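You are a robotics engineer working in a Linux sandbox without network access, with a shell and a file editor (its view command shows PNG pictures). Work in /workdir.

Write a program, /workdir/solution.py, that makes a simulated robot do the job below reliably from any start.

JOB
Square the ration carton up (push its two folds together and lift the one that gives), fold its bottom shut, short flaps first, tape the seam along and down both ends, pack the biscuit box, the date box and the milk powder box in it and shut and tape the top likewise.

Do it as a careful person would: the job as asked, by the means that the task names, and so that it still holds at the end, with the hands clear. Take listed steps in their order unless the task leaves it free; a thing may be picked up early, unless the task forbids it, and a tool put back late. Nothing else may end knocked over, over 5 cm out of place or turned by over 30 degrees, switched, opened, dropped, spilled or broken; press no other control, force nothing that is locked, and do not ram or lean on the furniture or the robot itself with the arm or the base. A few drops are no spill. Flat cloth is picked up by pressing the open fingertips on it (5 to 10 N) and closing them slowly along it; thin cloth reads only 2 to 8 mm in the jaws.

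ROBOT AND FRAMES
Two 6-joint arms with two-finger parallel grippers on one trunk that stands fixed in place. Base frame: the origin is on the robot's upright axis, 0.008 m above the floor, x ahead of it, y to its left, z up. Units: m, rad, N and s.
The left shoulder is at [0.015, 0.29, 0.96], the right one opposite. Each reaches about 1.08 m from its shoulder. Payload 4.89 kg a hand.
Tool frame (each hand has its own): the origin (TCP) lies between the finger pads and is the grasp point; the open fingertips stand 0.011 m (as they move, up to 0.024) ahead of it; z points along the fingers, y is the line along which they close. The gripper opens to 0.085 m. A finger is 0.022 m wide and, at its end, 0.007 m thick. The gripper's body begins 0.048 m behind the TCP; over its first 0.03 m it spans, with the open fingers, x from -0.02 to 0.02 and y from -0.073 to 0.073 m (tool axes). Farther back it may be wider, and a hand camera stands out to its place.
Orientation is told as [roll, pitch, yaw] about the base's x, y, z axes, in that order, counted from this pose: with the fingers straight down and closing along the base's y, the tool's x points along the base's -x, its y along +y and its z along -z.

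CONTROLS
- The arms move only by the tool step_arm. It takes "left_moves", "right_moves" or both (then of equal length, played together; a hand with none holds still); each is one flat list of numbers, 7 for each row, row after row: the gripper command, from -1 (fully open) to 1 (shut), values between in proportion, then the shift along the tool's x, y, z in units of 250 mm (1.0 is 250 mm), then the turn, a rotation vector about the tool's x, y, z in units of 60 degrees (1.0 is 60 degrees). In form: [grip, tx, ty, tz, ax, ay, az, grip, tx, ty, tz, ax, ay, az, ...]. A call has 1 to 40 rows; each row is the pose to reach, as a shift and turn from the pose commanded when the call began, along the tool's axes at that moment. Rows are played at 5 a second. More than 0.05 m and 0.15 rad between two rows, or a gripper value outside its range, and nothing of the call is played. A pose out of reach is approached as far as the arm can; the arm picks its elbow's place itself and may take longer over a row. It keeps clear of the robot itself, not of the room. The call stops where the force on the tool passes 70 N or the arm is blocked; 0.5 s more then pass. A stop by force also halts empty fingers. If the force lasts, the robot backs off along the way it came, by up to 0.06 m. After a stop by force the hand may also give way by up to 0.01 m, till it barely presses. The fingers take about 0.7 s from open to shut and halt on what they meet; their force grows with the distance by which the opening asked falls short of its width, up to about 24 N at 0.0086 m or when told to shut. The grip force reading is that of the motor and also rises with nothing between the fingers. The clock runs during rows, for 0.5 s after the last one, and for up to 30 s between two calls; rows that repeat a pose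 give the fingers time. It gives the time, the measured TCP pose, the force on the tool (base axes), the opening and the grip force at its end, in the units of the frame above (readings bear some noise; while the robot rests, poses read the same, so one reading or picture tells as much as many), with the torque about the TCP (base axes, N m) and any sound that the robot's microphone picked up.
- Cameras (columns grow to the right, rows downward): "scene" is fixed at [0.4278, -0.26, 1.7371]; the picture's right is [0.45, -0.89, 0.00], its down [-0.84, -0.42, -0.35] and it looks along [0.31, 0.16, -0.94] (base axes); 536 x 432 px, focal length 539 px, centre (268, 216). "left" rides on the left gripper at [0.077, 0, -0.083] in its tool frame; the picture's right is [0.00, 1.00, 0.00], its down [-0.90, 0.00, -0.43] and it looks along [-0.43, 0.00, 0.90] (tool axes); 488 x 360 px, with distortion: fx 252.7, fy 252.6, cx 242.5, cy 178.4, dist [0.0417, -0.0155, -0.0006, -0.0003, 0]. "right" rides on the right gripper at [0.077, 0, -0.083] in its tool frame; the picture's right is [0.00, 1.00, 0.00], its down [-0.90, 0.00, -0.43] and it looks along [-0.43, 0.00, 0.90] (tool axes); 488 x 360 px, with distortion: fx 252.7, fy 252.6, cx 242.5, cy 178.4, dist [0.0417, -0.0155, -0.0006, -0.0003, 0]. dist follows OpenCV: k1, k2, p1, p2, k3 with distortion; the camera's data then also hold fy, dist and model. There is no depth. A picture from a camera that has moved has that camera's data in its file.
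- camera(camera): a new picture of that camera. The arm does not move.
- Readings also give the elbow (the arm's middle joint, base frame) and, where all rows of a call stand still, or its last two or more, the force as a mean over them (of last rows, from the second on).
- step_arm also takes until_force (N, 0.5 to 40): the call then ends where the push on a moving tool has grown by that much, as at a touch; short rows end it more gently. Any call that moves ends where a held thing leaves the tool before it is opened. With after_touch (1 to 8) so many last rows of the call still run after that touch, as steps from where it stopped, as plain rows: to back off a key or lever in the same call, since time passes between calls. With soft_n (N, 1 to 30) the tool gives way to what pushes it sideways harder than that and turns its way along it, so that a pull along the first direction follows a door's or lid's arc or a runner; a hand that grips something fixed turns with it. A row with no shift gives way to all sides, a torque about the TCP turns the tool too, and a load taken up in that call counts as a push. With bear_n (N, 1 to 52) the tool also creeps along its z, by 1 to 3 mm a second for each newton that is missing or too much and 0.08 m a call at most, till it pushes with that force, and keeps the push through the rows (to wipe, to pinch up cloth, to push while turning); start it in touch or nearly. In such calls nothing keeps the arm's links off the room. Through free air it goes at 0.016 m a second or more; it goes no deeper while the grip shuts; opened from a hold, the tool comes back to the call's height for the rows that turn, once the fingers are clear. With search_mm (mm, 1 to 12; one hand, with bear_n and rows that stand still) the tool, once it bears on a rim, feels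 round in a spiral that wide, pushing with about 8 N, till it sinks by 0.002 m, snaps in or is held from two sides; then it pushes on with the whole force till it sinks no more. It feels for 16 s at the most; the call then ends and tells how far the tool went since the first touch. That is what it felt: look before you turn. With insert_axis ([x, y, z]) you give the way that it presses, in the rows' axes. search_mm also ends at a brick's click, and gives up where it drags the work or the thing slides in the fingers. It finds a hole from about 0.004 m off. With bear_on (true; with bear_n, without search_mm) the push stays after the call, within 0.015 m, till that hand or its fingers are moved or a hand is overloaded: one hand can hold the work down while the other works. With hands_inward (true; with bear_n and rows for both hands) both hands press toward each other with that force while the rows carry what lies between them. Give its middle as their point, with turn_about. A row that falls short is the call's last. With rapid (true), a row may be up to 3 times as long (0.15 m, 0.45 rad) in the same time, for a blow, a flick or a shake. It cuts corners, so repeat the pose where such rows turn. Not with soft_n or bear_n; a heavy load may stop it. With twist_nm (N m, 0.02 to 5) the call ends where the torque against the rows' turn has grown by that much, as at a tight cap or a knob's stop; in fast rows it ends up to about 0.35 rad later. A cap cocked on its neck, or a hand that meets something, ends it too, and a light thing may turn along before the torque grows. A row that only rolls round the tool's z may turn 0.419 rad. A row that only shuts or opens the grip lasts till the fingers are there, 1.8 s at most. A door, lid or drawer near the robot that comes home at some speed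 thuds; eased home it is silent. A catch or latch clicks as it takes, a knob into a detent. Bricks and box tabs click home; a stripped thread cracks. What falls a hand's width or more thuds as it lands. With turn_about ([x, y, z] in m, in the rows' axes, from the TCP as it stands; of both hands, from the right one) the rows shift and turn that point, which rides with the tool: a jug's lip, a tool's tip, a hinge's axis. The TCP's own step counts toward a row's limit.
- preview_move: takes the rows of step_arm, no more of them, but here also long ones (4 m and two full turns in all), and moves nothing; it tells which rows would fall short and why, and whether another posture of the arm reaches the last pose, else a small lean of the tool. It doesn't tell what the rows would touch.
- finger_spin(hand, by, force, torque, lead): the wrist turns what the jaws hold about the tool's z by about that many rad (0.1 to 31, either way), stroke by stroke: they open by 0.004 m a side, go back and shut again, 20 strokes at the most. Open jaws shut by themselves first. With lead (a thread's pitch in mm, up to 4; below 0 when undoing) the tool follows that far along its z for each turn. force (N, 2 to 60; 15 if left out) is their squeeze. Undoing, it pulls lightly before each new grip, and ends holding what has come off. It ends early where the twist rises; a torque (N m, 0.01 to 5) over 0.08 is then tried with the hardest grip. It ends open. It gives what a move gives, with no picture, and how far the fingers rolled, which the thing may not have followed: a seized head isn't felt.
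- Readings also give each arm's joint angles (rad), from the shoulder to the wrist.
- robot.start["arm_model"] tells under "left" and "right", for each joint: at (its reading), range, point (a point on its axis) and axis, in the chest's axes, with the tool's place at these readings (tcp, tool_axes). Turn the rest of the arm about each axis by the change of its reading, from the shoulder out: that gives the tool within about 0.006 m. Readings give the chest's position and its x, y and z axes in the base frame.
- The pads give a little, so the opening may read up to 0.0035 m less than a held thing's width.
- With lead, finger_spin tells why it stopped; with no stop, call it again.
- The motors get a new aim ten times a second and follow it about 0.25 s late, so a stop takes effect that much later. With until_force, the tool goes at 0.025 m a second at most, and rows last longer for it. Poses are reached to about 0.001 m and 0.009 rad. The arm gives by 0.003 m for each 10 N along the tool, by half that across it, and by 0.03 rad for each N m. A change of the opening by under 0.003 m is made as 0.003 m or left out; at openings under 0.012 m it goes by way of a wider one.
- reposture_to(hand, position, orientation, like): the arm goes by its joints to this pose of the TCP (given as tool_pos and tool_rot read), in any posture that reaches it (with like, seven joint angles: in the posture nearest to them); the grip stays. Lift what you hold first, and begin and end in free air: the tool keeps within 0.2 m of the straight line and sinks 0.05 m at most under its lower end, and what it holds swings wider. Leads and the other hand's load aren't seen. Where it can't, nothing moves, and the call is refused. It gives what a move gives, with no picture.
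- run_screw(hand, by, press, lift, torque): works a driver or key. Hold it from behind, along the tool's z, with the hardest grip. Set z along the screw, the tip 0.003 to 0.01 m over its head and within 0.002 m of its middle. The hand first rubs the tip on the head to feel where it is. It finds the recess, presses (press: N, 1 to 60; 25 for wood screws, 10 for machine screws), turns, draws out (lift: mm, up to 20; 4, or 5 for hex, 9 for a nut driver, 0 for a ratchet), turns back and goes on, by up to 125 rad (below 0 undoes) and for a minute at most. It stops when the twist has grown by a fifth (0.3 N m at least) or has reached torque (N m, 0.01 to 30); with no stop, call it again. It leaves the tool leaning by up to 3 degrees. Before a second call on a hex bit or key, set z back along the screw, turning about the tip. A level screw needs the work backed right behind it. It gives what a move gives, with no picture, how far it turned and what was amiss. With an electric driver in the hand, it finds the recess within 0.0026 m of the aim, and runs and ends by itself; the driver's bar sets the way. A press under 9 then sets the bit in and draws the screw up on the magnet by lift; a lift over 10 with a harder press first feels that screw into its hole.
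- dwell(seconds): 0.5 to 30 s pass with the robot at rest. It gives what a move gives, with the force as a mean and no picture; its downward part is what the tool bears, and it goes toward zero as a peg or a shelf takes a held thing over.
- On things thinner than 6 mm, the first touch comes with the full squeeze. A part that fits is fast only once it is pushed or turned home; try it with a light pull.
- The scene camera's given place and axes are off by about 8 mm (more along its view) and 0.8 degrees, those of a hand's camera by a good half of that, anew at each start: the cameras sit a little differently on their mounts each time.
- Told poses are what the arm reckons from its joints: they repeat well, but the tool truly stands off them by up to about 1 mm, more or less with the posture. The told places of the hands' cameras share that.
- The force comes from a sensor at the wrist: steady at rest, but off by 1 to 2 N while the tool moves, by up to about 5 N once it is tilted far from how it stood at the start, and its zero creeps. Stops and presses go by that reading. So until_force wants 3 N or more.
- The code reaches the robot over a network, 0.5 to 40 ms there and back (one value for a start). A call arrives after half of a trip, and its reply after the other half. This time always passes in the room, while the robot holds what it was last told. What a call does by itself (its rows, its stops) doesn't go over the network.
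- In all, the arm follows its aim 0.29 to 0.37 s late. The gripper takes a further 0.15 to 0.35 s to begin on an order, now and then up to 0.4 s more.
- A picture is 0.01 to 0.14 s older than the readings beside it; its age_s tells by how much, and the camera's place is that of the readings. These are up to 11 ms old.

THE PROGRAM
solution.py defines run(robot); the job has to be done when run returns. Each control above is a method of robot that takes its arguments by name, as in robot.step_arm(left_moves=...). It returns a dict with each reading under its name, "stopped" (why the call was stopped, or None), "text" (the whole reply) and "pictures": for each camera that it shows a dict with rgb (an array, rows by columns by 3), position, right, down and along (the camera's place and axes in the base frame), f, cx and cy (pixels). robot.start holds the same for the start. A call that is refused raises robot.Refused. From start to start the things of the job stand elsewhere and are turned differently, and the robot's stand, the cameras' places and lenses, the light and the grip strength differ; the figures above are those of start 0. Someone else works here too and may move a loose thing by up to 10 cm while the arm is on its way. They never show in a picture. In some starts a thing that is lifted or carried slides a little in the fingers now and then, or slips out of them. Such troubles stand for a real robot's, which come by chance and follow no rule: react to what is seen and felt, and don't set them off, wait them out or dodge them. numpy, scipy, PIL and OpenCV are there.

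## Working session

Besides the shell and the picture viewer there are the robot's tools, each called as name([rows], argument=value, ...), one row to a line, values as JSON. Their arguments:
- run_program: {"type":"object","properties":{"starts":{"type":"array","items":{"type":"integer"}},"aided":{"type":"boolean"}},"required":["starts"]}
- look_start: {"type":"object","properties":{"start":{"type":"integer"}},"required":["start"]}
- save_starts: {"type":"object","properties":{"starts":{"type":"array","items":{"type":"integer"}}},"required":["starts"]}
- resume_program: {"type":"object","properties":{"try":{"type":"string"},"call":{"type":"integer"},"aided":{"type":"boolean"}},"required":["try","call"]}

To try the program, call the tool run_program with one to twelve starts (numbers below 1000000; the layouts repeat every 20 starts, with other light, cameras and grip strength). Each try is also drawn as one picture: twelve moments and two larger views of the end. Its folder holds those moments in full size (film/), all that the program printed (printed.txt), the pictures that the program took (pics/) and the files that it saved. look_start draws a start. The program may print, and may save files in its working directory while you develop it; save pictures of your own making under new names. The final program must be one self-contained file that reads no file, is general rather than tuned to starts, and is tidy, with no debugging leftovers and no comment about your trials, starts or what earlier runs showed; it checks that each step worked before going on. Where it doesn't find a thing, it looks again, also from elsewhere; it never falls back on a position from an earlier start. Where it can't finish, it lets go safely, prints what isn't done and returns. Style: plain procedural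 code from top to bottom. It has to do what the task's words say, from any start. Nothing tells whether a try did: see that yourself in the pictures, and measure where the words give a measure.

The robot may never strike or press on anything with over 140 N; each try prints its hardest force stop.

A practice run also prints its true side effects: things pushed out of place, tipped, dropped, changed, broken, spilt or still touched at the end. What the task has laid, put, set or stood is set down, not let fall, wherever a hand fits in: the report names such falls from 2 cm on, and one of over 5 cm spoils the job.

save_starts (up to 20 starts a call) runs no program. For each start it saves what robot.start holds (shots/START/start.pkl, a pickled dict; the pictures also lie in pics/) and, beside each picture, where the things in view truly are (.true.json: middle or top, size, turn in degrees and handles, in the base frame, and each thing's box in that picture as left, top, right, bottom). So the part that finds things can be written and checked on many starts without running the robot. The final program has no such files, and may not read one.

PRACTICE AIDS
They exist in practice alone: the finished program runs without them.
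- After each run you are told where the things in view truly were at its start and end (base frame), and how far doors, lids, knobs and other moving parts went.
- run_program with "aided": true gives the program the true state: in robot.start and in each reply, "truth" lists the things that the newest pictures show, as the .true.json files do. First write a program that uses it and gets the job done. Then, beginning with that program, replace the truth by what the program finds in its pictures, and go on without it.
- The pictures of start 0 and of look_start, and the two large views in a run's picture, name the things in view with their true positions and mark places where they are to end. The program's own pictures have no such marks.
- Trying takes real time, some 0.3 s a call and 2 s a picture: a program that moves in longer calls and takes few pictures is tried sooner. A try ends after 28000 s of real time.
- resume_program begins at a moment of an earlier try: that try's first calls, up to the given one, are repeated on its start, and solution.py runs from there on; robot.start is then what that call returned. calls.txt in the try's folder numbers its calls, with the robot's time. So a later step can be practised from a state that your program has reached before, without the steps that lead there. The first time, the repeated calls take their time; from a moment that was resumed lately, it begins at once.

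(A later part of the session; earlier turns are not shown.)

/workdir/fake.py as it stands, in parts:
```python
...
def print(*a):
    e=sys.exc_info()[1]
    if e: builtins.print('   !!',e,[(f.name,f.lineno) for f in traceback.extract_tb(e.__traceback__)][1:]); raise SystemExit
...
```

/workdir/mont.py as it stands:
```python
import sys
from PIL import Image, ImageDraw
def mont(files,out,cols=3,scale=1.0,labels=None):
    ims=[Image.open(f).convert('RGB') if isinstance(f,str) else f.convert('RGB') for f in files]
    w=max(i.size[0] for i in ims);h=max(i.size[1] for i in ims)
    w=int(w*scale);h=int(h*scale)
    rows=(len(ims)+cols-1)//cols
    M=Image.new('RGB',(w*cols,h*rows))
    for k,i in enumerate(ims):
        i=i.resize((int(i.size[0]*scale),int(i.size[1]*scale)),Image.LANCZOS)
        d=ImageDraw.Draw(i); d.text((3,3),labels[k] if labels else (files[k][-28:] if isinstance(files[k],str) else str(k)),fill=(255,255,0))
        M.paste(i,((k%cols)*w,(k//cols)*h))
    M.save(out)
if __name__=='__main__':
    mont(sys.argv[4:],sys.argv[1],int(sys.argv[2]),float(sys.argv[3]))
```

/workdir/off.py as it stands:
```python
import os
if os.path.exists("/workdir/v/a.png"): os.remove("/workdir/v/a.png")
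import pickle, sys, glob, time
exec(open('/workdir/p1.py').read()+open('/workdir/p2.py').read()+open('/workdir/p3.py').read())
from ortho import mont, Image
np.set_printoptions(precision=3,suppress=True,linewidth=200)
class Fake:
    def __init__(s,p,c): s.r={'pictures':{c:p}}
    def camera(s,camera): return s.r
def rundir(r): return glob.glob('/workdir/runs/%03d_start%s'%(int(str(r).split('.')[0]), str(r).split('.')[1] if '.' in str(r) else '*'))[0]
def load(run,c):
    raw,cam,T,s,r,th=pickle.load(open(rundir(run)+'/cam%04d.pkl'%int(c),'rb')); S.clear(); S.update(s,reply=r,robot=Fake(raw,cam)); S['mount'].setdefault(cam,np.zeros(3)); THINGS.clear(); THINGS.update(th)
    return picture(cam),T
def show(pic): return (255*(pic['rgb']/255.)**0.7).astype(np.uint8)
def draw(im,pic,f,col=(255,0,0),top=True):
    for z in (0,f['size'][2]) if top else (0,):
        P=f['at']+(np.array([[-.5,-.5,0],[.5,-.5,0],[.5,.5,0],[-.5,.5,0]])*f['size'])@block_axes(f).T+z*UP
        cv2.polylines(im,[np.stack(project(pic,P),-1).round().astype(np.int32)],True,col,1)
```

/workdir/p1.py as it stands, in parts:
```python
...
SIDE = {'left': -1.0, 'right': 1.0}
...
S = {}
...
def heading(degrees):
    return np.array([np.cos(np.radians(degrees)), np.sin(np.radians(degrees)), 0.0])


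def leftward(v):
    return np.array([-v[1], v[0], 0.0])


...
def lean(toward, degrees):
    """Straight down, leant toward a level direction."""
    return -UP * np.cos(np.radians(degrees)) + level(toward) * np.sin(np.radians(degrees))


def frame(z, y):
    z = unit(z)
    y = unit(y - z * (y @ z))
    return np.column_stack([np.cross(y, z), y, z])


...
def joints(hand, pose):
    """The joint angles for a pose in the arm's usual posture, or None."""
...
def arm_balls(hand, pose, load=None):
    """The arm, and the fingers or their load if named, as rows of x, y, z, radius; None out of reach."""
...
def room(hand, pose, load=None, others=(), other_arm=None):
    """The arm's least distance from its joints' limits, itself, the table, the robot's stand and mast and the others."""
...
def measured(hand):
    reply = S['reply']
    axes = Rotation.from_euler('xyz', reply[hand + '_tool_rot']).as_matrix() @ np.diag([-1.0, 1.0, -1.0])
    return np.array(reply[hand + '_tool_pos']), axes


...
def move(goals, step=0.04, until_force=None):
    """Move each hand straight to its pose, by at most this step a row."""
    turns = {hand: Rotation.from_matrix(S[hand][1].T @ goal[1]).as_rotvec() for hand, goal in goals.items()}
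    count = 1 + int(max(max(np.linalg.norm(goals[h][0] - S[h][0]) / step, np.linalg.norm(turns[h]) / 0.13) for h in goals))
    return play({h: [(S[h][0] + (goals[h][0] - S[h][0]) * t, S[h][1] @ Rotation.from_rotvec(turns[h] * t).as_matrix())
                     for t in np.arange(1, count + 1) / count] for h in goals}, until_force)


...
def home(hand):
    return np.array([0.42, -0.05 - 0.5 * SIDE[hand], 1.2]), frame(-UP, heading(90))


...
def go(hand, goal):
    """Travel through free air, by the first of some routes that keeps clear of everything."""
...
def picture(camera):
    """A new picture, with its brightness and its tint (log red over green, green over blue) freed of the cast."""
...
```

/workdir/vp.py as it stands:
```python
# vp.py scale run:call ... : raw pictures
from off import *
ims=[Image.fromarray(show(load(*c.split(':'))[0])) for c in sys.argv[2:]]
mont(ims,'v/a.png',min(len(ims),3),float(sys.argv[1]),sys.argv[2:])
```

run_program(starts=[1,2,3,4,6,8], aided=true)

```text
start 1: the program ran to its end; ended at 729 s after 268 calls; force stops 0; side effects: none; picture: runs/050_start1/film.png
truly, at the start (base frame, m): ration carton middle [0.427, -0.284, 0.748], turned -101.0 degrees; biscuit box middle [0.395, 0.052, 0.764], turned -140.0 degrees; ration carton inside top [0.383, -0.276, 0.834], turned -101.0 degrees; date box middle [0.401, -0.076, 0.762], turned -157.0 degrees; milk powder box middle [0.624, -0.037, 0.766], turned 108.0 degrees; ration carton back top flap middle [0.487, -0.469, 0.757], turned to 0.0 degrees (shut 90.0, open 0.0); leaflet middle [0.797, -0.443, 0.879], turned -101.0 degrees; ration carton back wall middle [0.395, -0.451, 0.757], turned to 178.0 degrees (shut 90.0, open 0.0); ration carton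 front top flap middle [0.519, -0.302, 0.748], turned to 0.0 degrees (shut 90.0, open 0.0); ration carton left top flap middle [0.522, -0.267, 0.755], turned to 0.0 degrees (shut 90.0, open 0.0); red tape gun middle [0.372, -0.723, 0.775], turned -1.0 degrees; ration carton back bottom flap middle [0.303, -0.433, 0.757], turned to 0.0 degrees (shut 90.0, open 0.0); ration carton left wall middle [0.434, -0.25, 0.755], turned to 2.0 degrees (shut 90.0, open 0.0); ration carton front bottom flap middle [0.335, -0.267, 0.748], turned to 0.0 degrees (shut 90.0, open 0.0); ration carton left bottom flap middle [0.345, -0.233, 0.755], turned to 0.0 degrees (shut 90.0, open 0.0)
truly, at the end (base frame, m): ration carton middle [0.496, -0.068, 0.882], turned -20.0 degrees; biscuit box middle [0.817, 0.11, 0.764], turned -170.0 degrees; ration carton inside top [0.526, 0.013, 0.927], turned -20.0 degrees; date box middle [0.36, 0.164, 0.762], turned -97.0 degrees; milk powder box middle [0.785, -0.017, 0.766], turned 108.0 degrees; ration carton back bottom flap middle [0.557, 0.094, 0.976], turned to 0.0 degrees (shut 90.0, open 0.0)
truly, parts that move: ration carton back top flap turns from 90 (shut) to 0 (open) degrees: 0 at the start, 0 to 0.5 on the way, 0.5 at the end; ration carton back wall turns from 90 (shut) to 0 (open) degrees: 178 at the start, 45 to 178 on the way, 90.4 at the end; ration carton front top flap turns from 90 (shut) to 0 (open) degrees: 0 at the start, 0 to 0.1 on the way, 0.1 at the end; ration carton left top flap turns from 90 (shut) to 0 (open) degrees: 0 at the start, 0 to 0 on the way, 0 at the end; ration carton back bottom flap turns from 90 (shut) to 0 (open) degrees: 0 at the start, 0 to 0 on the way, 0 at the end; ration carton left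 wall turns from 90 (shut) to 0 (open) degrees: 2 at the start, 2 to 135 on the way, 89.6 at the end; ration carton front bottom flap turns from 90 (shut) to 0 (open) degrees: 0 at the start, 0 to 0.1 on the way, 0 at the end; ration carton left bottom flap turns from 90 (shut) to 0 (open) degrees: 0 at the start, -0.4 to 0.3 on the way, -0.2 at the end
Trying again, since there is no room to set the date box aside
Trying again, since stopped in row 13 (left hand): the arm was blocked; the commanded pose is now the measured one
Trying again, since stopped in row 13 (left hand): the arm was blocked; the commanded pose is now the measured one
Trying again, since stopped in row 12 (left hand): the arm was blocked (forearm on something outside); the commanded pose is now the measured one
Trying again, since stopped in row 12 (left hand): the arm was blocked (forearm on something outside); the commanded pose is now the measured one
Stopped, since stopped in row 13 (left hand): the arm was blocked (forearm on something outside); the commanded pose is now the measured one. Not done: shutting the bottom, taping the bottom, tipping the carton on its end, standing it upright, bringing it within reach, packing the biscuit box, packing the date box, packing the milk powder box, shutting the top, taping the top.

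start 2: the program ran to its end; ended at 1394 s after 630 calls; force stops 0; side effects: none; picture: runs/050_start2/film.png
truly, at the start (base frame, m): ration carton middle [0.658, -0.137, 0.74], turned -69.0 degrees; biscuit box middle [0.456, 0.019, 0.757], turned 163.0 degrees; ration carton inside top [0.616, -0.153, 0.827], turned -69.0 degrees; date box middle [0.533, 0.101, 0.755], turned -44.0 degrees; milk powder box middle [0.654, 0.161, 0.759], turned 170.0 degrees; ration carton back bottom flap middle [0.632, -0.329, 0.75], turned to 0.0 degrees (shut 90.0, open 0.0); ration carton back wall middle [0.72, -0.295, 0.75], turned to 178.0 degrees (shut 90.0, open 0.0); ration carton back top flap middle [0.807, -0.261, 0.75], turned to 0.0 degrees (shut 90.0, open 0.0); ration carton front bottom flap middle [0.571, -0.171, 0.74], turned to 0.0 degrees (shut 90.0, open 0.0); ration carton left wall middle [0.645, -0.104, 0.747], turned to 2.0 degrees (shut 90.0, open 0.0); ration carton left bottom flap middle [0.561, -0.137, 0.747], turned to 0.0 degrees (shut 90.0, open 0.0); ration carton left top flap middle [0.729, -0.071, 0.747], turned to 0.0 degrees (shut 90.0, open 0.0); red tape gun middle [0.924, -0.401, 0.768], turned 30.0 degrees; ration carton front top flap middle [0.745, -0.103, 0.74], turned to 0.0 degrees (shut 90.0, open 0.0)
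truly, at the end (base frame, m): ration carton middle [0.514, -0.05, 0.791], turned 162.0 degrees; milk powder box middle [0.534, 0.022, 0.762], turned 73.0 degrees
truly, parts that move: ration carton back bottom flap turns from 90 (shut) to 0 (open) degrees: 0 at the start, 0 to 90.3 on the way, 90 at the end; ration carton back wall turns from 90 (shut) to 0 (open) degrees: 178 at the start, 45 to 178 on the way, 92 at the end; ration carton back top flap turns from 90 (shut) to 0 (open) degrees: 0 at the start, 0 to 90.3 on the way, 90.2 at the end; ration carton front bottom flap turns from 90 (shut) to 0 (open) degrees: 0 at the start, 0 to 90.3 on the way, 90 at the end; ration carton left wall turns from 90 (shut) to 0 (open) degrees: 2 at the start, 2 to 135 on the way, 88 at the end; ration carton left bottom flap turns from 90 (shut) to 0 (open) degrees: 0 at the start, -0.8 to 92.7 on the way, 89.7 at the end; ration carton left top flap turns from 90 (shut) to 0 (open) degrees: 0 at the start, 0 to 92.3 on the way, 90 at the end; ration carton front top flap turns from 90 (shut) to 0 (open) degrees: 0 at the start, -1.9 to 90.3 on the way, 90.2 at the end
Trying again, since the date box slipped out of the fingers
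The carton is packed and taped.

start 3: the program ran to its end; ended at 1320 s after 593 calls; force stops 0; side effects: none; picture: runs/050_start3/film.png
truly, at the start (base frame, m): ration carton middle [0.533, -0.178, 0.745], turned -82.0 degrees; biscuit box middle [0.33, 0.141, 0.761], turned 74.0 degrees; ration carton inside top [0.488, -0.184, 0.832], turned -82.0 degrees; date box middle [0.465, 0.098, 0.759], turned 60.0 degrees; milk powder box middle [0.633, 0.176, 0.763], turned -163.0 degrees; ration carton back top flap middle [0.65, -0.332, 0.755], turned to 0.0 degrees (shut 90.0, open 0.0); ration carton back wall middle [0.558, -0.346, 0.755], turned to 178.0 degrees (shut 90.0, open 0.0); leaflet middle [0.853, -0.134, 0.876], turned -77.0 degrees; ration carton front top flap middle [0.625, -0.164, 0.745], turned to 0.0 degrees (shut 90.0, open 0.0); ration carton left top flap middle [0.616, -0.13, 0.752], turned to 0.0 degrees (shut 90.0, open 0.0); red tape gun middle [0.635, -0.539, 0.772], turned 13.0 degrees; ration carton back bottom flap middle [0.465, -0.36, 0.755], turned to 0.0 degrees (shut 90.0, open 0.0); ration carton left wall middle [0.527, -0.143, 0.752], turned to 2.0 degrees (shut 90.0, open 0.0); ration carton front bottom flap middle [0.44, -0.192, 0.745], turned to 0.0 degrees (shut 90.0, open 0.0); ration carton left bottom flap middle [0.438, -0.156, 0.752], turned to 0.0 degrees (shut 90.0, open 0.0)
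truly, at the end (base frame, m): ration carton middle [0.489, -0.039, 0.796], turned 151.0 degrees; milk powder box middle [0.524, 0.027, 0.767], turned 62.0 degrees
truly, parts that move: ration carton back top flap turns from 90 (shut) to 0 (open) degrees: 0 at the start, 0 to 90.3 on the way, 90.2 at the end; ration carton back wall turns from 90 (shut) to 0 (open) degrees: 178 at the start, 45 to 178 on the way, 91.5 at the end; ration carton front top flap turns from 90 (shut) to 0 (open) degrees: 0 at the start, -1.1 to 90.3 on the way, 90.2 at the end; ration carton left top flap turns from 90 (shut) to 0 (open) degrees: 0 at the start, 0 to 91.3 on the way, 90 at the end; ration carton back bottom flap turns from 90 (shut) to 0 (open) degrees: 0 at the start, 0 to 90.3 on the way, 90 at the end; ration carton left wall turns from 90 (shut) to 0 (open) degrees: 2 at the start, 2 to 135 on the way, 88.5 at the end; ration carton front bottom flap turns from 90 (shut) to 0 (open) degrees: 0 at the start, 0 to 90.3 on the way, 90 at the end; ration carton left bottom flap turns from 90 (shut) to 0 (open) degrees: 0 at the start, -0.1 to 93.4 on the way, 89.7 at the end
The carton is packed and taped.

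start 4: the program ran to its end; ended at 1405 s after 613 calls; force stops 0; side effects: none; picture: runs/050_start4/film.png
truly, at the start (base frame, m): biscuit box middle [0.472, 0.186, 0.765], turned 33.0 degrees; ration carton inside top [0.299, -0.043, 0.836], turned -84.0 degrees; date box middle [0.519, 0.054, 0.763], turned -174.0 degrees; milk powder box middle [0.625, 0.173, 0.767], turned -28.0 degrees; leaflet middle [0.779, -0.187, 0.88], turned -86.0 degrees; ration carton back top flap middle [0.454, -0.199, 0.759], turned to 0.0 degrees (shut 90.0, open 0.0); ration carton back wall middle [0.36, -0.208, 0.759], turned to 178.0 degrees (shut 90.0, open 0.0); red tape gun middle [0.472, -0.533, 0.776], turned 16.0 degrees; ration carton front top flap middle [0.437, -0.03, 0.749], turned to 0.0 degrees (shut 90.0, open 0.0); ration carton left top flap middle [0.43, 0.005, 0.756], turned to 0.0 degrees (shut 90.0, open 0.0)
truly, at the end (base frame, m): ration carton middle [0.444, -0.082, 0.8], turned 141.0 degrees; milk powder box middle [0.493, -0.025, 0.771], turned -128.0 degrees; red tape gun middle [0.469, -0.53, 0.776], turned 25.0 degrees
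truly, parts that move: ration carton back top flap turns from 90 (shut) to 0 (open) degrees: 0 at the start, 0 to 90.3 on the way, 90.2 at the end; ration carton back wall turns from 90 (shut) to 0 (open) degrees: 178 at the start, 45 to 178 on the way, 90.9 at the end; ration carton front top flap turns from 90 (shut) to 0 (open) degrees: 0 at the start, -2.2 to 90.3 on the way, 90.2 at the end; ration carton left top flap turns from 90 (shut) to 0 (open) degrees: 0 at the start, 0 to 91.3 on the way, 90 at the end; ration carton right top flap turns from 90 (shut) to 0 (open) degrees: -0 at the start, -0 to 91.3 on the way, 90 at the end; ration carton right wall turns from 90 (shut) to 0 (open) degrees: 2 at the start, 2 to 135 on the way, 89.1 at the end; ration carton left wall turns from 90 (shut) to 0 (open) degrees: 2 at the start, 2 to 135 on the way, 89.1 at the end; ration carton back bottom flap turns from 90 (shut) to 0 (open) degrees: 0 at the start, 0 to 90.3 on the way, 90 at the end
The carton is packed and taped.

start 6: the program ran to its end; ended at 1527 s after 642 calls; force stops 0; side effects: none; picture: runs/050_start6/film.png
truly, at the start (base frame, m): ration carton middle [0.706, -0.137, 0.733], turned -84.0 degrees; biscuit box middle [0.662, 0.176, 0.749], turned -88.0 degrees; ration carton inside top [0.662, -0.141, 0.82], turned -84.0 degrees; date box middle [0.751, 0.083, 0.747], turned -150.0 degrees; milk powder box middle [0.916, 0.132, 0.751], turned -61.0 degrees; ration carton back bottom flap middle [0.63, -0.315, 0.743], turned to 0.0 degrees (shut 90.0, open 0.0); ration carton back wall middle [0.724, -0.306, 0.743], turned to 178.0 degrees (shut 90.0, open 0.0); ration carton front bottom flap middle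 [0.613, -0.146, 0.733], turned to 0.0 degrees (shut 90.0, open 0.0); red tape gun middle [0.656, -0.504, 0.76], turned 9.0 degrees; ration carton left bottom flap middle [0.613, -0.111, 0.74], turned to 0.0 degrees (shut 90.0, open 0.0); ration carton back top flap middle [0.817, -0.296, 0.743], turned to 0.0 degrees (shut 90.0, open 0.0); ration carton left wall middle [0.703, -0.102, 0.74], turned to 2.0 degrees (shut 90.0, open 0.0); ration carton front top flap middle [0.8, -0.127, 0.733], turned to 0.0 degrees (shut 90.0, open 0.0); ration carton left top flap middle [0.792, -0.093, 0.74], turned to 0.0 degrees (shut 90.0, open 0.0)
truly, at the end (base frame, m): ration carton middle [0.652, -0.112, 0.784], turned 173.0 degrees; milk powder box middle [0.661, -0.035, 0.755], turned 83.0 degrees
truly, parts that move: ration carton back bottom flap turns from 90 (shut) to 0 (open) degrees: 0 at the start, 0 to 90.3 on the way, 90 at the end; ration carton back wall turns from 90 (shut) to 0 (open) degrees: 178 at the start, 45 to 178 on the way, 90.3 at the end; ration carton front bottom flap turns from 90 (shut) to 0 (open) degrees: 0 at the start, -0.2 to 90.3 on the way, 90 at the end; ration carton left bottom flap turns from 90 (shut) to 0 (open) degrees: 0 at the start, -0.1 to 91.8 on the way, 89.7 at the end; ration carton back top flap turns from 90 (shut) to 0 (open) degrees: 0 at the start, 0 to 90.3 on the way, 90.2 at the end; ration carton left wall turns from 90 (shut) to 0 (open) degrees: 2 at the start, 2 to 135 on the way, 89.7 at the end; ration carton front top flap turns from 90 (shut) to 0 (open) degrees: 0 at the start, -1 to 90.3 on the way, 90.2 at the end; ration carton left top flap turns from 90 (shut) to 0 (open) degrees: 0 at the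 start, 0 to 91.3 on the way, 89.9 at the end
Trying again, since the carton has been moved
Trying again, since the carton has been moved
Trying again, since the carton has been moved
Trying again, since the carton has been moved
The carton is packed and taped.

start 8: the program ran to its end; ended at 712 s after 260 calls; force stops 0; side effects: none; picture: runs/050_start8/film.png
truly, at the start (base frame, m): ration carton middle [0.582, -0.187, 0.745], turned -78.0 degrees; biscuit box middle [0.5, 0.028, 0.761], turned -14.0 degrees; ration carton inside top [0.539, -0.196, 0.832], turned -78.0 degrees; date box middle [0.443, 0.165, 0.759], turned -122.0 degrees; milk powder box middle [0.61, 0.197, 0.763], turned -108.0 degrees; ration carton back wall middle [0.616, -0.353, 0.755], turned to 178.0 degrees (shut 90.0, open 0.0); ration carton back bottom flap middle [0.524, -0.372, 0.755], turned to 0.0 degrees (shut 90.0, open 0.0); ration carton back top flap middle [0.708, -0.334, 0.755], turned to 0.0 degrees (shut 90.0, open 0.0); leaflet middle [0.865, -0.297, 0.876], turned -86.0 degrees; red tape gun middle [0.722, -0.601, 0.772], turned 6.0 degrees; ration carton left top flap middle [0.663, -0.134, 0.752], turned to 0.0 degrees (shut 90.0, open 0.0); ration carton left wall middle [0.575, -0.152, 0.752], turned to 2.0 degrees (shut 90.0, open 0.0); ration carton front bottom flap middle [0.49, -0.206, 0.745], turned to 0.0 degrees (shut 90.0, open 0.0); ration carton front top flap middle [0.674, -0.168, 0.745], turned to 0.0 degrees (shut 90.0, open 0.0); ration carton left bottom flap middle [0.487, -0.17, 0.752], turned to 0.0 degrees (shut 90.0, open 0.0)
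truly, at the end (base frame, m): ration carton middle [0.494, -0.069, 0.88], turned -19.0 degrees; biscuit box middle [0.42, 0.289, 0.761], turned -13.0 degrees; ration carton inside top [0.522, 0.013, 0.924], turned -19.0 degrees; date box middle [0.743, 0.246, 0.759], turned -122.0 degrees; milk powder box middle [0.561, 0.279, 0.763], turned -108.0 degrees; ration carton back bottom flap middle [0.553, 0.094, 0.974], turned to 0.0 degrees (shut 90.0, open 0.0)
truly, parts that move: ration carton back wall turns from 90 (shut) to 0 (open) degrees: 178 at the start, 45 to 178 on the way, 91 at the end; ration carton back bottom flap turns from 90 (shut) to 0 (open) degrees: 0 at the start, 0 to 0 on the way, 0 at the end; ration carton back top flap turns from 90 (shut) to 0 (open) degrees: 0 at the start, 0 to 0.5 on the way, 0.5 at the end; ration carton left top flap turns from 90 (shut) to 0 (open) degrees: 0 at the start, 0 to 0 on the way, 0 at the end; ration carton left wall turns from 90 (shut) to 0 (open) degrees: 2 at the start, 2 to 135 on the way, 89 at the end; ration carton front bottom flap turns from 90 (shut) to 0 (open) degrees: 0 at the start, 0 to 0 on the way, 0 at the end; ration carton front top flap turns from 90 (shut) to 0 (open) degrees: 0 at the start, 0 to 0.5 on the way, 0.5 at the end; ration carton left bottom flap turns from 90 (shut) to 0 (open) degrees: 0 at the start, 0 to 0.6 on the way, 0.3 at the end
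Trying again, since the fingers missed the milk powder box
Trying again, since stopped in row 16 (left hand): the arm was blocked; the commanded pose is now the measured one
Trying again, since stopped in row 16 (left hand): the arm was blocked; the commanded pose is now the measured one
Trying again, since stopped in row 16 (left hand): the arm was blocked; the commanded pose is now the measured one
Trying again, since stopped in row 16 (left hand): the arm was blocked; the commanded pose is now the measured one
Stopped, since stopped in row 16 (left hand): the arm was blocked (upper arm on something outside); the commanded pose is now the measured one. Not done: shutting the bottom, taping the bottom, tipping the carton on its end, standing it upright, bringing it within reach, packing the biscuit box, packing the date box, packing the milk powder box, shutting the top, taping the top.
```

```bash
cd /workdir && for s in 1 8; do grep -E "PRINT" runs/050_start$s/log.txt | head -3 | cut -c1-330; done; grep -B6 -A3 "missed the milk" runs/050_start8/log.txt | cut -c1-150; grep -B2 "has been moved" runs/050_start6/log.txt | cut -c1-210
```

```text
  82 PRINT Trying again, since there is no room to set the date box aside [('park_box', 958), ('set_box_aside', 954)] [[0.5, 0.0, -1.6], [0.0, 0.2, -0.3]]
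 210 PRINT Trying again, since stopped in row 13 (left hand): the arm was blocked; the commanded pose is now the measured one [('shut_flaps', 1191), ('come_to', 1183), ('go', 372), ('play', 269), ('require', 221)] [[1.0, 0.7, 1.0], [0.1, -0.9, -0.8]]
 223 PRINT Trying again, since stopped in row 13 (left hand): the arm was blocked; the commanded pose is now the measured one [('shut_flaps', 1191), ('come_to', 1183), ('go', 372), ('play', 269), ('require', 221)] [[1.0, 0.5, 0.7], [0.2, -0.6, -0.5]]
  49 PRINT Trying again, since the fingers missed the milk powder box [('park_box', 958), ('pick_box', 927)] [[-0.3, -0.6, 0.0], [0.7, 0.5, 0.2]]
 202 PRINT Trying again, since stopped in row 16 (left hand): the arm was blocked; the commanded pose is now the measured one [('shut_flaps', 1191), ('come_to', 1183), ('go', 372), ('play', 269), ('require', 221)] [[1.0, -0.9, -0.2], [0.7, 0.9, -0.5]]
 215 PRINT Trying again, since stopped in row 16 (left hand): the arm was blocked; the commanded pose is now the measured one [('shut_flaps', 1191), ('come_to', 1183), ('go', 372), ('play', 269), ('require', 221)] [[0.6, -0.5, -0.6], [0.8, 0.5, -0.3]]
  42 see milk powder box [0.61  0.193] -108 h0.040 fit 0.84 ERR [4. 1.] mm 0.0 deg 
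  45 grip {'left': np.float64(0.048999999999999995)} [(0.0493, 0.2)]
  46 grip {'left': np.float64(0.04599999999999999)} [(0.0464, 0.0)]
  47 grip {'left': np.float64(0.04299999999999999)} [(0.0432, 0.1)]
  48 grip {'left': np.float64(0.03999999999999999)} [(0.0403, 0.1)]
  49 grip {'left': np.float64(0.036999999999999984)} [(0.0371, 0.0)]
  49 PRINT Trying again, since the fingers missed the milk powder box [('park_box', 958), ('pick_box', 927)] [[-0.3, -0.6, 0.0], [0.7, 0.5, 0.2]]
  51 grip {'left': 0.049100000000000005} [(0.0493, 0.1)]
  56 see milk powder box [0.6   0.112] -106 h0.040 fit 0.83 ERR [7. 1.] mm 0.5 deg 
  58 see milk powder box [0.601 0.12 ] -108 h0.040 fit 0.83 ERR [-1. -0.] mm -0.5 deg 
  64 grip {'left': np.float64(0.063)} [(0.0633, 0.0)]
  68 see carton [ 0.714 -0.243] -84 h0.008 fit 0.45 ERR [19. -3.] mm 0.5 deg bw=178 lw=2 rw=2
  68 PRINT Trying again, since the carton has been moved [('square_up', 1084), ('push_folds_together', 1064), ('make_room', 1051), ('hover_over_flat', 1029), ('confirm', 819), ('require', 221)] [[0.1, -0.6, -0.
  74 see carton [ 0.714 -0.224] -84 h0.008 fit 0.72 ERR [-0. -1.] mm 0.0 deg bw=178 lw=2
  78 see carton [ 0.715 -0.244] -84 h0.008 fit 0.45 ERR [21. -3.] mm 0.5 deg bw=178 lw=2 rw=2
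  78 PRINT Trying again, since the carton has been moved [('square_up', 1084), ('push_folds_together', 1064), ('make_room', 1051), ('hover_over_flat', 1029), ('confirm', 819), ('require', 221)] [[-0.1, -0.1, -0
  84 see carton [ 0.714 -0.224] -84 h0.008 fit 0.72 ERR [-0. -1.] mm 0.0 deg bw=178 lw=2
  88 see carton [ 0.714 -0.241] -84 h0.008 fit 0.45 ERR [17. -3.] mm 0.5 deg bw=178 lw=2 rw=2
  88 PRINT Trying again, since the carton has been moved [('square_up', 1084), ('push_folds_together', 1064), ('make_room', 1051), ('hover_over_flat', 1029), ('confirm', 819), ('require', 221)] [[-0.2, -0.7, -0
  94 see carton [ 0.714 -0.224] -84 h0.008 fit 0.72 ERR [-0. -1.] mm 0.0 deg bw=178 lw=2
  98 see carton [ 0.715 -0.244] -84 h0.008 fit 0.45 ERR [21. -3.] mm 0.5 deg bw=178 lw=2 rw=2
  98 PRINT Trying again, since the carton has been moved [('square_up', 1084), ('push_folds_together', 1064), ('make_room', 1051), ('hover_over_flat', 1029), ('confirm', 819), ('require', 221)] [[0.1, -0.8, 0.0
```

```bash
cd /workdir && cat > t23.py <<'EOF'
from off import *
for a in sys.argv[1:]:
    pic,T=load(*a.split(':')); r=S['reply']
    for h in SIDE: print(h,r[h+'_tool_pos'],r[h+'_joint angles'],r[h+'_elbow'], arm_balls(h,measured(h))[[7,8,16,20,21],:3].round(2).tolist())
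EOF
python3 t23.py 50.1:211 50.8:203 50.1:263 50.8:255; python3 vp.py 1 50.1:211 50.8:203 50.6:68
```

```text
left [0.4008, 0.287, 1.1472] [-0.108, -0.581, 0.0, 2.073, 1.794, 1.426, -0.155] [-0.1712, 0.3881, 1.3151] [[-0.16, 0.26, 1.32], [-0.17, 0.4, 1.32], [0.22, 0.44, 1.35], [0.23, 0.3, 1.35], [0.32, 0.32, 1.39]]
right [0.6078, -0.0146, 1.01] [0.483, 0.539, 0.0, 1.194, 1.604, 1.691, -0.731] [0.25, -0.3121, 1.3249] [[0.19, -0.2, 1.32], [0.25, -0.32, 1.32], [0.6, -0.14, 1.26], [0.53, -0.02, 1.26], [0.62, 0.03, 1.27]]
left [0.3939, 0.2386, 1.1296] [0.056, -0.593, 0.0, 2.173, 1.998, 1.454, -0.066] [-0.178, 0.426, 1.312] [[-0.18, 0.3, 1.31], [-0.18, 0.43, 1.31], [0.21, 0.41, 1.31], [0.21, 0.28, 1.31], [0.29, 0.27, 1.37]]
right [0.6066, -0.0137, 1.0074] [0.483, 0.541, 0.0, 1.196, 1.604, 1.688, -0.733] [0.2511, -0.312, 1.3239] [[0.19, -0.2, 1.32], [0.25, -0.32, 1.32], [0.6, -0.14, 1.26], [0.53, -0.02, 1.26], [0.62, 0.03, 1.27]]
left [0.4082, 0.2791, 1.1475] [-0.079, -0.555, 0.0, 2.065, 1.82, 1.428, -0.134] [-0.1631, 0.395, 1.3211] [[-0.15, 0.26, 1.32], [-0.16, 0.4, 1.32], [0.23, 0.43, 1.34], [0.24, 0.3, 1.34], [0.33, 0.31, 1.39]]
right [0.6028, -0.0124, 1.0107] [0.487, 0.536, 0.0, 1.197, 1.599, 1.686, -0.71] [0.2481, -0.312, 1.3259] [[0.19, -0.2, 1.33], [0.25, -0.32, 1.33], [0.59, -0.14, 1.26], [0.53, -0.02, 1.26], [0.62, 0.03, 1.27]]
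left [0.4022, 0.2464, 1.1329] [0.033, -0.571, 0.0, 2.145, 1.972, 1.452, -0.07] [-0.17, 0.4199, 1.3182] [[-0.17, 0.29, 1.32], [-0.17, 0.43, 1.32], [0.22, 0.41, 1.32], [0.22, 0.28, 1.32], [0.3, 0.28, 1.37]]
right [0.6008, -0.0106, 1.0078] [0.492, 0.534, 0.0, 1.206, 1.607, 1.689, -0.728] [0.2477, -0.312, 1.3261] [[0.19, -0.2, 1.33], [0.25, -0.32, 1.33], [0.59, -0.14, 1.26], [0.53, -0.02, 1.26], [0.62, 0.03, 1.27]]
```

View /workdir/v/a.png

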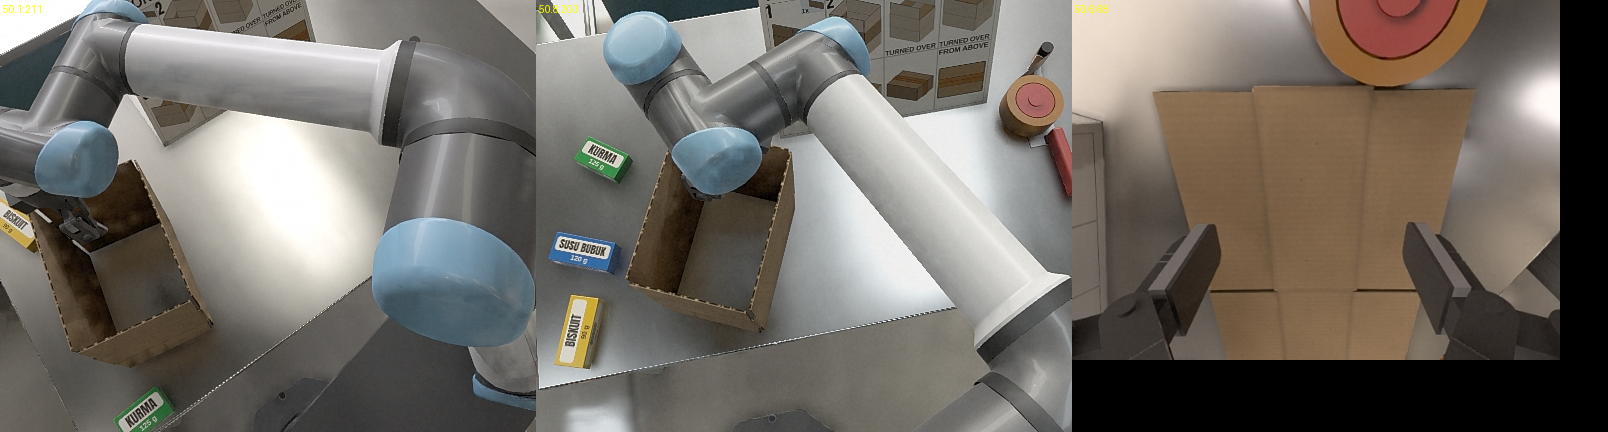

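```bash
cd /workdir && cat > probe.py <<'EOF'

import pickle
def run(robot):
    S.update(robot=robot, reply=robot.start, table=0.74, heard=collections.Counter(), cast={}, zero={}, slant=48,
             mount=dict.fromkeys(['scene', *SIDE], np.zeros(3)), opening=dict.fromkeys(SIDE, 0.085), load=dict.fromkeys(SIDE))
    S.update({hand: measured(hand) for hand in SIDE})
    move({hand: home(hand) for hand in SIDE})
    for h in SIDE:
        t = heading(180 + 20 * SIDE[h])
        go(h, (np.array([0.45, -0.35 * SIDE[h], 1.2]), frame(lean(t, 65), leftward(t))))
    cv2.imwrite('back.png', np.hstack([picture(h)['rgb'][::-1, ::-1, ::-1] for h in ('right', 'left')]))
EOF
cat p1.py probe.py > solution.py; python3 - <<'EOF'
from off import *
S.update(table=0.74)
for h in SIDE:
    t = heading(180 + 20 * SIDE[h])
    for sg in (1,-1):
        p=(np.array([0.45, -0.35 * SIDE[h], 1.2]), frame(lean(t, 65), sg*leftward(t))); print(joints(h,p),room(h,p),p[1][:,0])
EOF
```

```text
[0.018 0.397 1.071 0.356 1.869 2.998] 0.016937130893318563 [ 0.397 -0.145 -0.906]
[ 0.018  0.397  1.071  0.356  1.869 -0.144] 0.08500000000000002 [-0.397  0.145  0.906]
[0.018 0.397 1.071 0.356 1.869 2.998] 0.016937130893318563 [ 0.397  0.145 -0.906]
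[ 0.018  0.397  1.071  0.356  1.869 -0.144] 0.08500000000000002 [-0.397 -0.145  0.906]
```

```bash
cd /workdir && sed -i "s/frame(lean(t, 65), leftward(t))/frame(lean(t, 100), -leftward(t))/; s/\[::-1, ::-1, ::-1\]/[..., ::-1]/; s/np.array(\[0.45, -0.35 \* SIDE\[h\], 1.2\])/np.array([0.42, -0.6 * SIDE[h], 1.15])/; s/180 + 20 \* SIDE\[h\]/180/" probe.py; cat p1.py probe.py > solution.py
```

```text
(no output)
```

run_program(starts=[1,8,2], aided=true)

```text
start 1: the program ran to its end; ended at 14 s after 5 calls; force stops 0; side effects: none; picture: runs/051_start1/film.png
truly, at the start (base frame, m): ration carton middle [0.427, -0.284, 0.748], turned -101.0 degrees; biscuit box middle [0.395, 0.052, 0.764], turned -140.0 degrees; ration carton inside top [0.383, -0.276, 0.834], turned -101.0 degrees; date box middle [0.401, -0.076, 0.762], turned -157.0 degrees; milk powder box middle [0.624, -0.037, 0.766], turned 108.0 degrees; ration carton back top flap middle [0.487, -0.469, 0.757], turned to 0.0 degrees (shut 90.0, open 0.0); leaflet middle [0.797, -0.443, 0.879], turned -101.0 degrees; ration carton back wall middle [0.395, -0.451, 0.757], turned to 178.0 degrees (shut 90.0, open 0.0); ration carton front top flap middle [0.519, -0.302, 0.748], turned to 0.0 degrees (shut 90.0, open 0.0); ration carton left top flap middle [0.522, -0.267, 0.755], turned to 0.0 degrees (shut 90.0, open 0.0); red tape gun middle [0.372, -0.723, 0.775], turned -1.0 degrees; ration carton back bottom flap middle [0.303, -0.433, 0.757], turned to 0.0 degrees (shut 90.0, open 0.0); ration carton left wall middle [0.434, -0.25, 0.755], turned to 2.0 degrees (shut 90.0, open 0.0); ration carton front bottom flap middle [0.335, -0.267, 0.748], turned to 0.0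 degrees (shut 90.0, open 0.0); ration carton left bottom flap middle [0.345, -0.233, 0.755], turned to 0.0 degrees (shut 90.0, open 0.0)
truly, at the end (base frame, m): biscuit box middle [0.395, 0.052, 0.764], turned -140.0 degrees; ration carton inside top [0.383, -0.276, 0.834], turned -101.0 degrees; date box middle [0.401, -0.076, 0.762], turned -157.0 degrees; milk powder box middle [0.624, -0.037, 0.766], turned 108.0 degrees; red tape gun middle [0.372, -0.723, 0.775], turned -1.0 degrees; ration carton back top flap middle [0.487, -0.469, 0.757], turned to 0.0 degrees (shut 90.0, open 0.0); ration carton back wall middle [0.395, -0.451, 0.757], turned to 178.0 degrees (shut 90.0, open 0.0); ration carton back bottom flap middle [0.303, -0.433, 0.757], turned to 0.0 degrees (shut 90.0, open 0.0)
truly, parts that move: ration carton back top flap turns from 90 (shut) to 0 (open) degrees: 0 at the start, 0 to 0 on the way, 0 at the end; ration carton back wall turns from 90 (shut) to 0 (open) degrees: 178 at the start, 178 to 178 on the way, 178 at the end; ration carton front top flap turns from 90 (shut) to 0 (open) degrees: 0 at the start, 0 to 0 on the way, 0 at the end; ration carton left top flap turns from 90 (shut) to 0 (open) degrees: 0 at the start, 0 to 0 on the way, 0 at the end; ration carton back bottom flap turns from 90 (shut) to 0 (open) degrees: 0 at the start, 0 to 0 on the way, 0 at the end; ration carton left wall turns from 90 (shut) to 0 (open) degrees: 2 at the start, 2 to 2 on the way, 2 at the end; ration carton front bottom flap turns from 90 (shut) to 0 (open) degrees: 0 at the start, 0 to 0 on the way, 0 at the end; ration carton left bottom flap turns from 90 (shut) to 0 (open) degrees: 0 at the start, 0 to 0 on the way, 0 at the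 end

start 8: the program ran to its end; ended at 14 s after 5 calls; force stops 0; side effects: none; picture: runs/051_start8/film.png
truly, at the start (base frame, m): ration carton middle [0.582, -0.187, 0.745], turned -78.0 degrees; biscuit box middle [0.5, 0.028, 0.761], turned -14.0 degrees; ration carton inside top [0.539, -0.196, 0.832], turned -78.0 degrees; date box middle [0.443, 0.165, 0.759], turned -122.0 degrees; milk powder box middle [0.61, 0.197, 0.763], turned -108.0 degrees; ration carton back wall middle [0.616, -0.353, 0.755], turned to 178.0 degrees (shut 90.0, open 0.0); ration carton back bottom flap middle [0.524, -0.372, 0.755], turned to 0.0 degrees (shut 90.0, open 0.0); ration carton back top flap middle [0.708, -0.334, 0.755], turned to 0.0 degrees (shut 90.0, open 0.0); leaflet middle [0.865, -0.297, 0.876], turned -86.0 degrees; red tape gun middle [0.722, -0.601, 0.772], turned 6.0 degrees; ration carton left top flap middle [0.663, -0.134, 0.752], turned to 0.0 degrees (shut 90.0, open 0.0); ration carton left wall middle [0.575, -0.152, 0.752], turned to 2.0 degrees (shut 90.0, open 0.0); ration carton front bottom flap middle [0.49, -0.206, 0.745], turned to 0.0 degrees (shut 90.0, open 0.0); ration carton front top flap middle [0.674, -0.168, 0.745], turned to 0.0 degrees (shut 90.0, open 0.0); ration carton left bottom flap middle [0.487, -0.17, 0.752], turned to 0.0 degrees (shut 90.0, open 0.0)
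truly, at the end (base frame, m): biscuit box middle [0.5, 0.028, 0.761], turned -14.0 degrees; ration carton inside top [0.539, -0.196, 0.832], turned -78.0 degrees; date box middle [0.443, 0.165, 0.759], turned -122.0 degrees; milk powder box middle [0.61, 0.197, 0.763], turned -108.0 degrees
truly, parts that move: ration carton back wall turns from 90 (shut) to 0 (open) degrees: 178 at the start, 178 to 178 on the way, 178 at the end; ration carton back bottom flap turns from 90 (shut) to 0 (open) degrees: 0 at the start, 0 to 0 on the way, 0 at the end; ration carton back top flap turns from 90 (shut) to 0 (open) degrees: 0 at the start, 0 to 0 on the way, 0 at the end; ration carton left top flap turns from 90 (shut) to 0 (open) degrees: 0 at the start, 0 to 0 on the way, 0 at the end; ration carton left wall turns from 90 (shut) to 0 (open) degrees: 2 at the start, 2 to 2 on the way, 2 at the end; ration carton front bottom flap turns from 90 (shut) to 0 (open) degrees: 0 at the start, 0 to 0 on the way, 0 at the end; ration carton front top flap turns from 90 (shut) to 0 (open) degrees: 0 at the start, 0 to 0 on the way, 0 at the end; ration carton left bottom flap turns from 90 (shut) to 0 (open) degrees: 0 at the start, 0 to 0 on the way, 0 at the end

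start 2: the program ran to its end; ended at 14 s after 5 calls; force stops 0; side effects: none; picture: runs/051_start2/film.png
truly, at the start (base frame, m): ration carton middle [0.658, -0.137, 0.74], turned -69.0 degrees; biscuit box middle [0.456, 0.019, 0.757], turned 163.0 degrees; ration carton inside top [0.616, -0.153, 0.827], turned -69.0 degrees; date box middle [0.533, 0.101, 0.755], turned -44.0 degrees; milk powder box middle [0.654, 0.161, 0.759], turned 170.0 degrees; ration carton back bottom flap middle [0.632, -0.329, 0.75], turned to 0.0 degrees (shut 90.0, open 0.0); ration carton back wall middle [0.72, -0.295, 0.75], turned to 178.0 degrees (shut 90.0, open 0.0); ration carton back top flap middle [0.807, -0.261, 0.75], turned to 0.0 degrees (shut 90.0, open 0.0); ration carton front bottom flap middle [0.571, -0.171, 0.74], turned to 0.0 degrees (shut 90.0, open 0.0); ration carton left wall middle [0.645, -0.104, 0.747], turned to 2.0 degrees (shut 90.0, open 0.0); ration carton left bottom flap middle [0.561, -0.137, 0.747], turned to 0.0 degrees (shut 90.0, open 0.0); ration carton left top flap middle [0.729, -0.071, 0.747], turned to 0.0 degrees (shut 90.0, open 0.0); red tape gun middle [0.924, -0.401, 0.768], turned 30.0 degrees; ration carton front top flap middle [0.745, -0.103, 0.74], turned to 0.0 degrees (shut 90.0, open 0.0)
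truly, at the end (base frame, m): biscuit box middle [0.456, 0.019, 0.757], turned 163.0 degrees; ration carton inside top [0.616, -0.153, 0.827], turned -69.0 degrees; date box middle [0.533, 0.101, 0.755], turned -44.0 degrees; milk powder box middle [0.654, 0.161, 0.759], turned 170.0 degrees
truly, parts that move: ration carton back bottom flap turns from 90 (shut) to 0 (open) degrees: 0 at the start, 0 to 0 on the way, 0 at the end; ration carton back wall turns from 90 (shut) to 0 (open) degrees: 178 at the start, 178 to 178 on the way, 178 at the end; ration carton back top flap turns from 90 (shut) to 0 (open) degrees: 0 at the start, 0 to 0 on the way, 0 at the end; ration carton front bottom flap turns from 90 (shut) to 0 (open) degrees: 0 at the start, 0 to 0 on the way, 0 at the end; ration carton left wall turns from 90 (shut) to 0 (open) degrees: 2 at the start, 2 to 2 on the way, 2 at the end; ration carton left bottom flap turns from 90 (shut) to 0 (open) degrees: 0 at the start, 0 to 0 on the way, 0 at the end; ration carton left top flap turns from 90 (shut) to 0 (open) degrees: 0 at the start, 0 to 0 on the way, 0 at the end; ration carton front top flap turns from 90 (shut) to 0 (open) degrees: 0 at the start, 0 to 0 on the way, 0 at the end
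```

```bash
cd /workdir && python3 mont.py v/a.png 1 1 runs/051_start*/back.png
```

```text
(no output)
```

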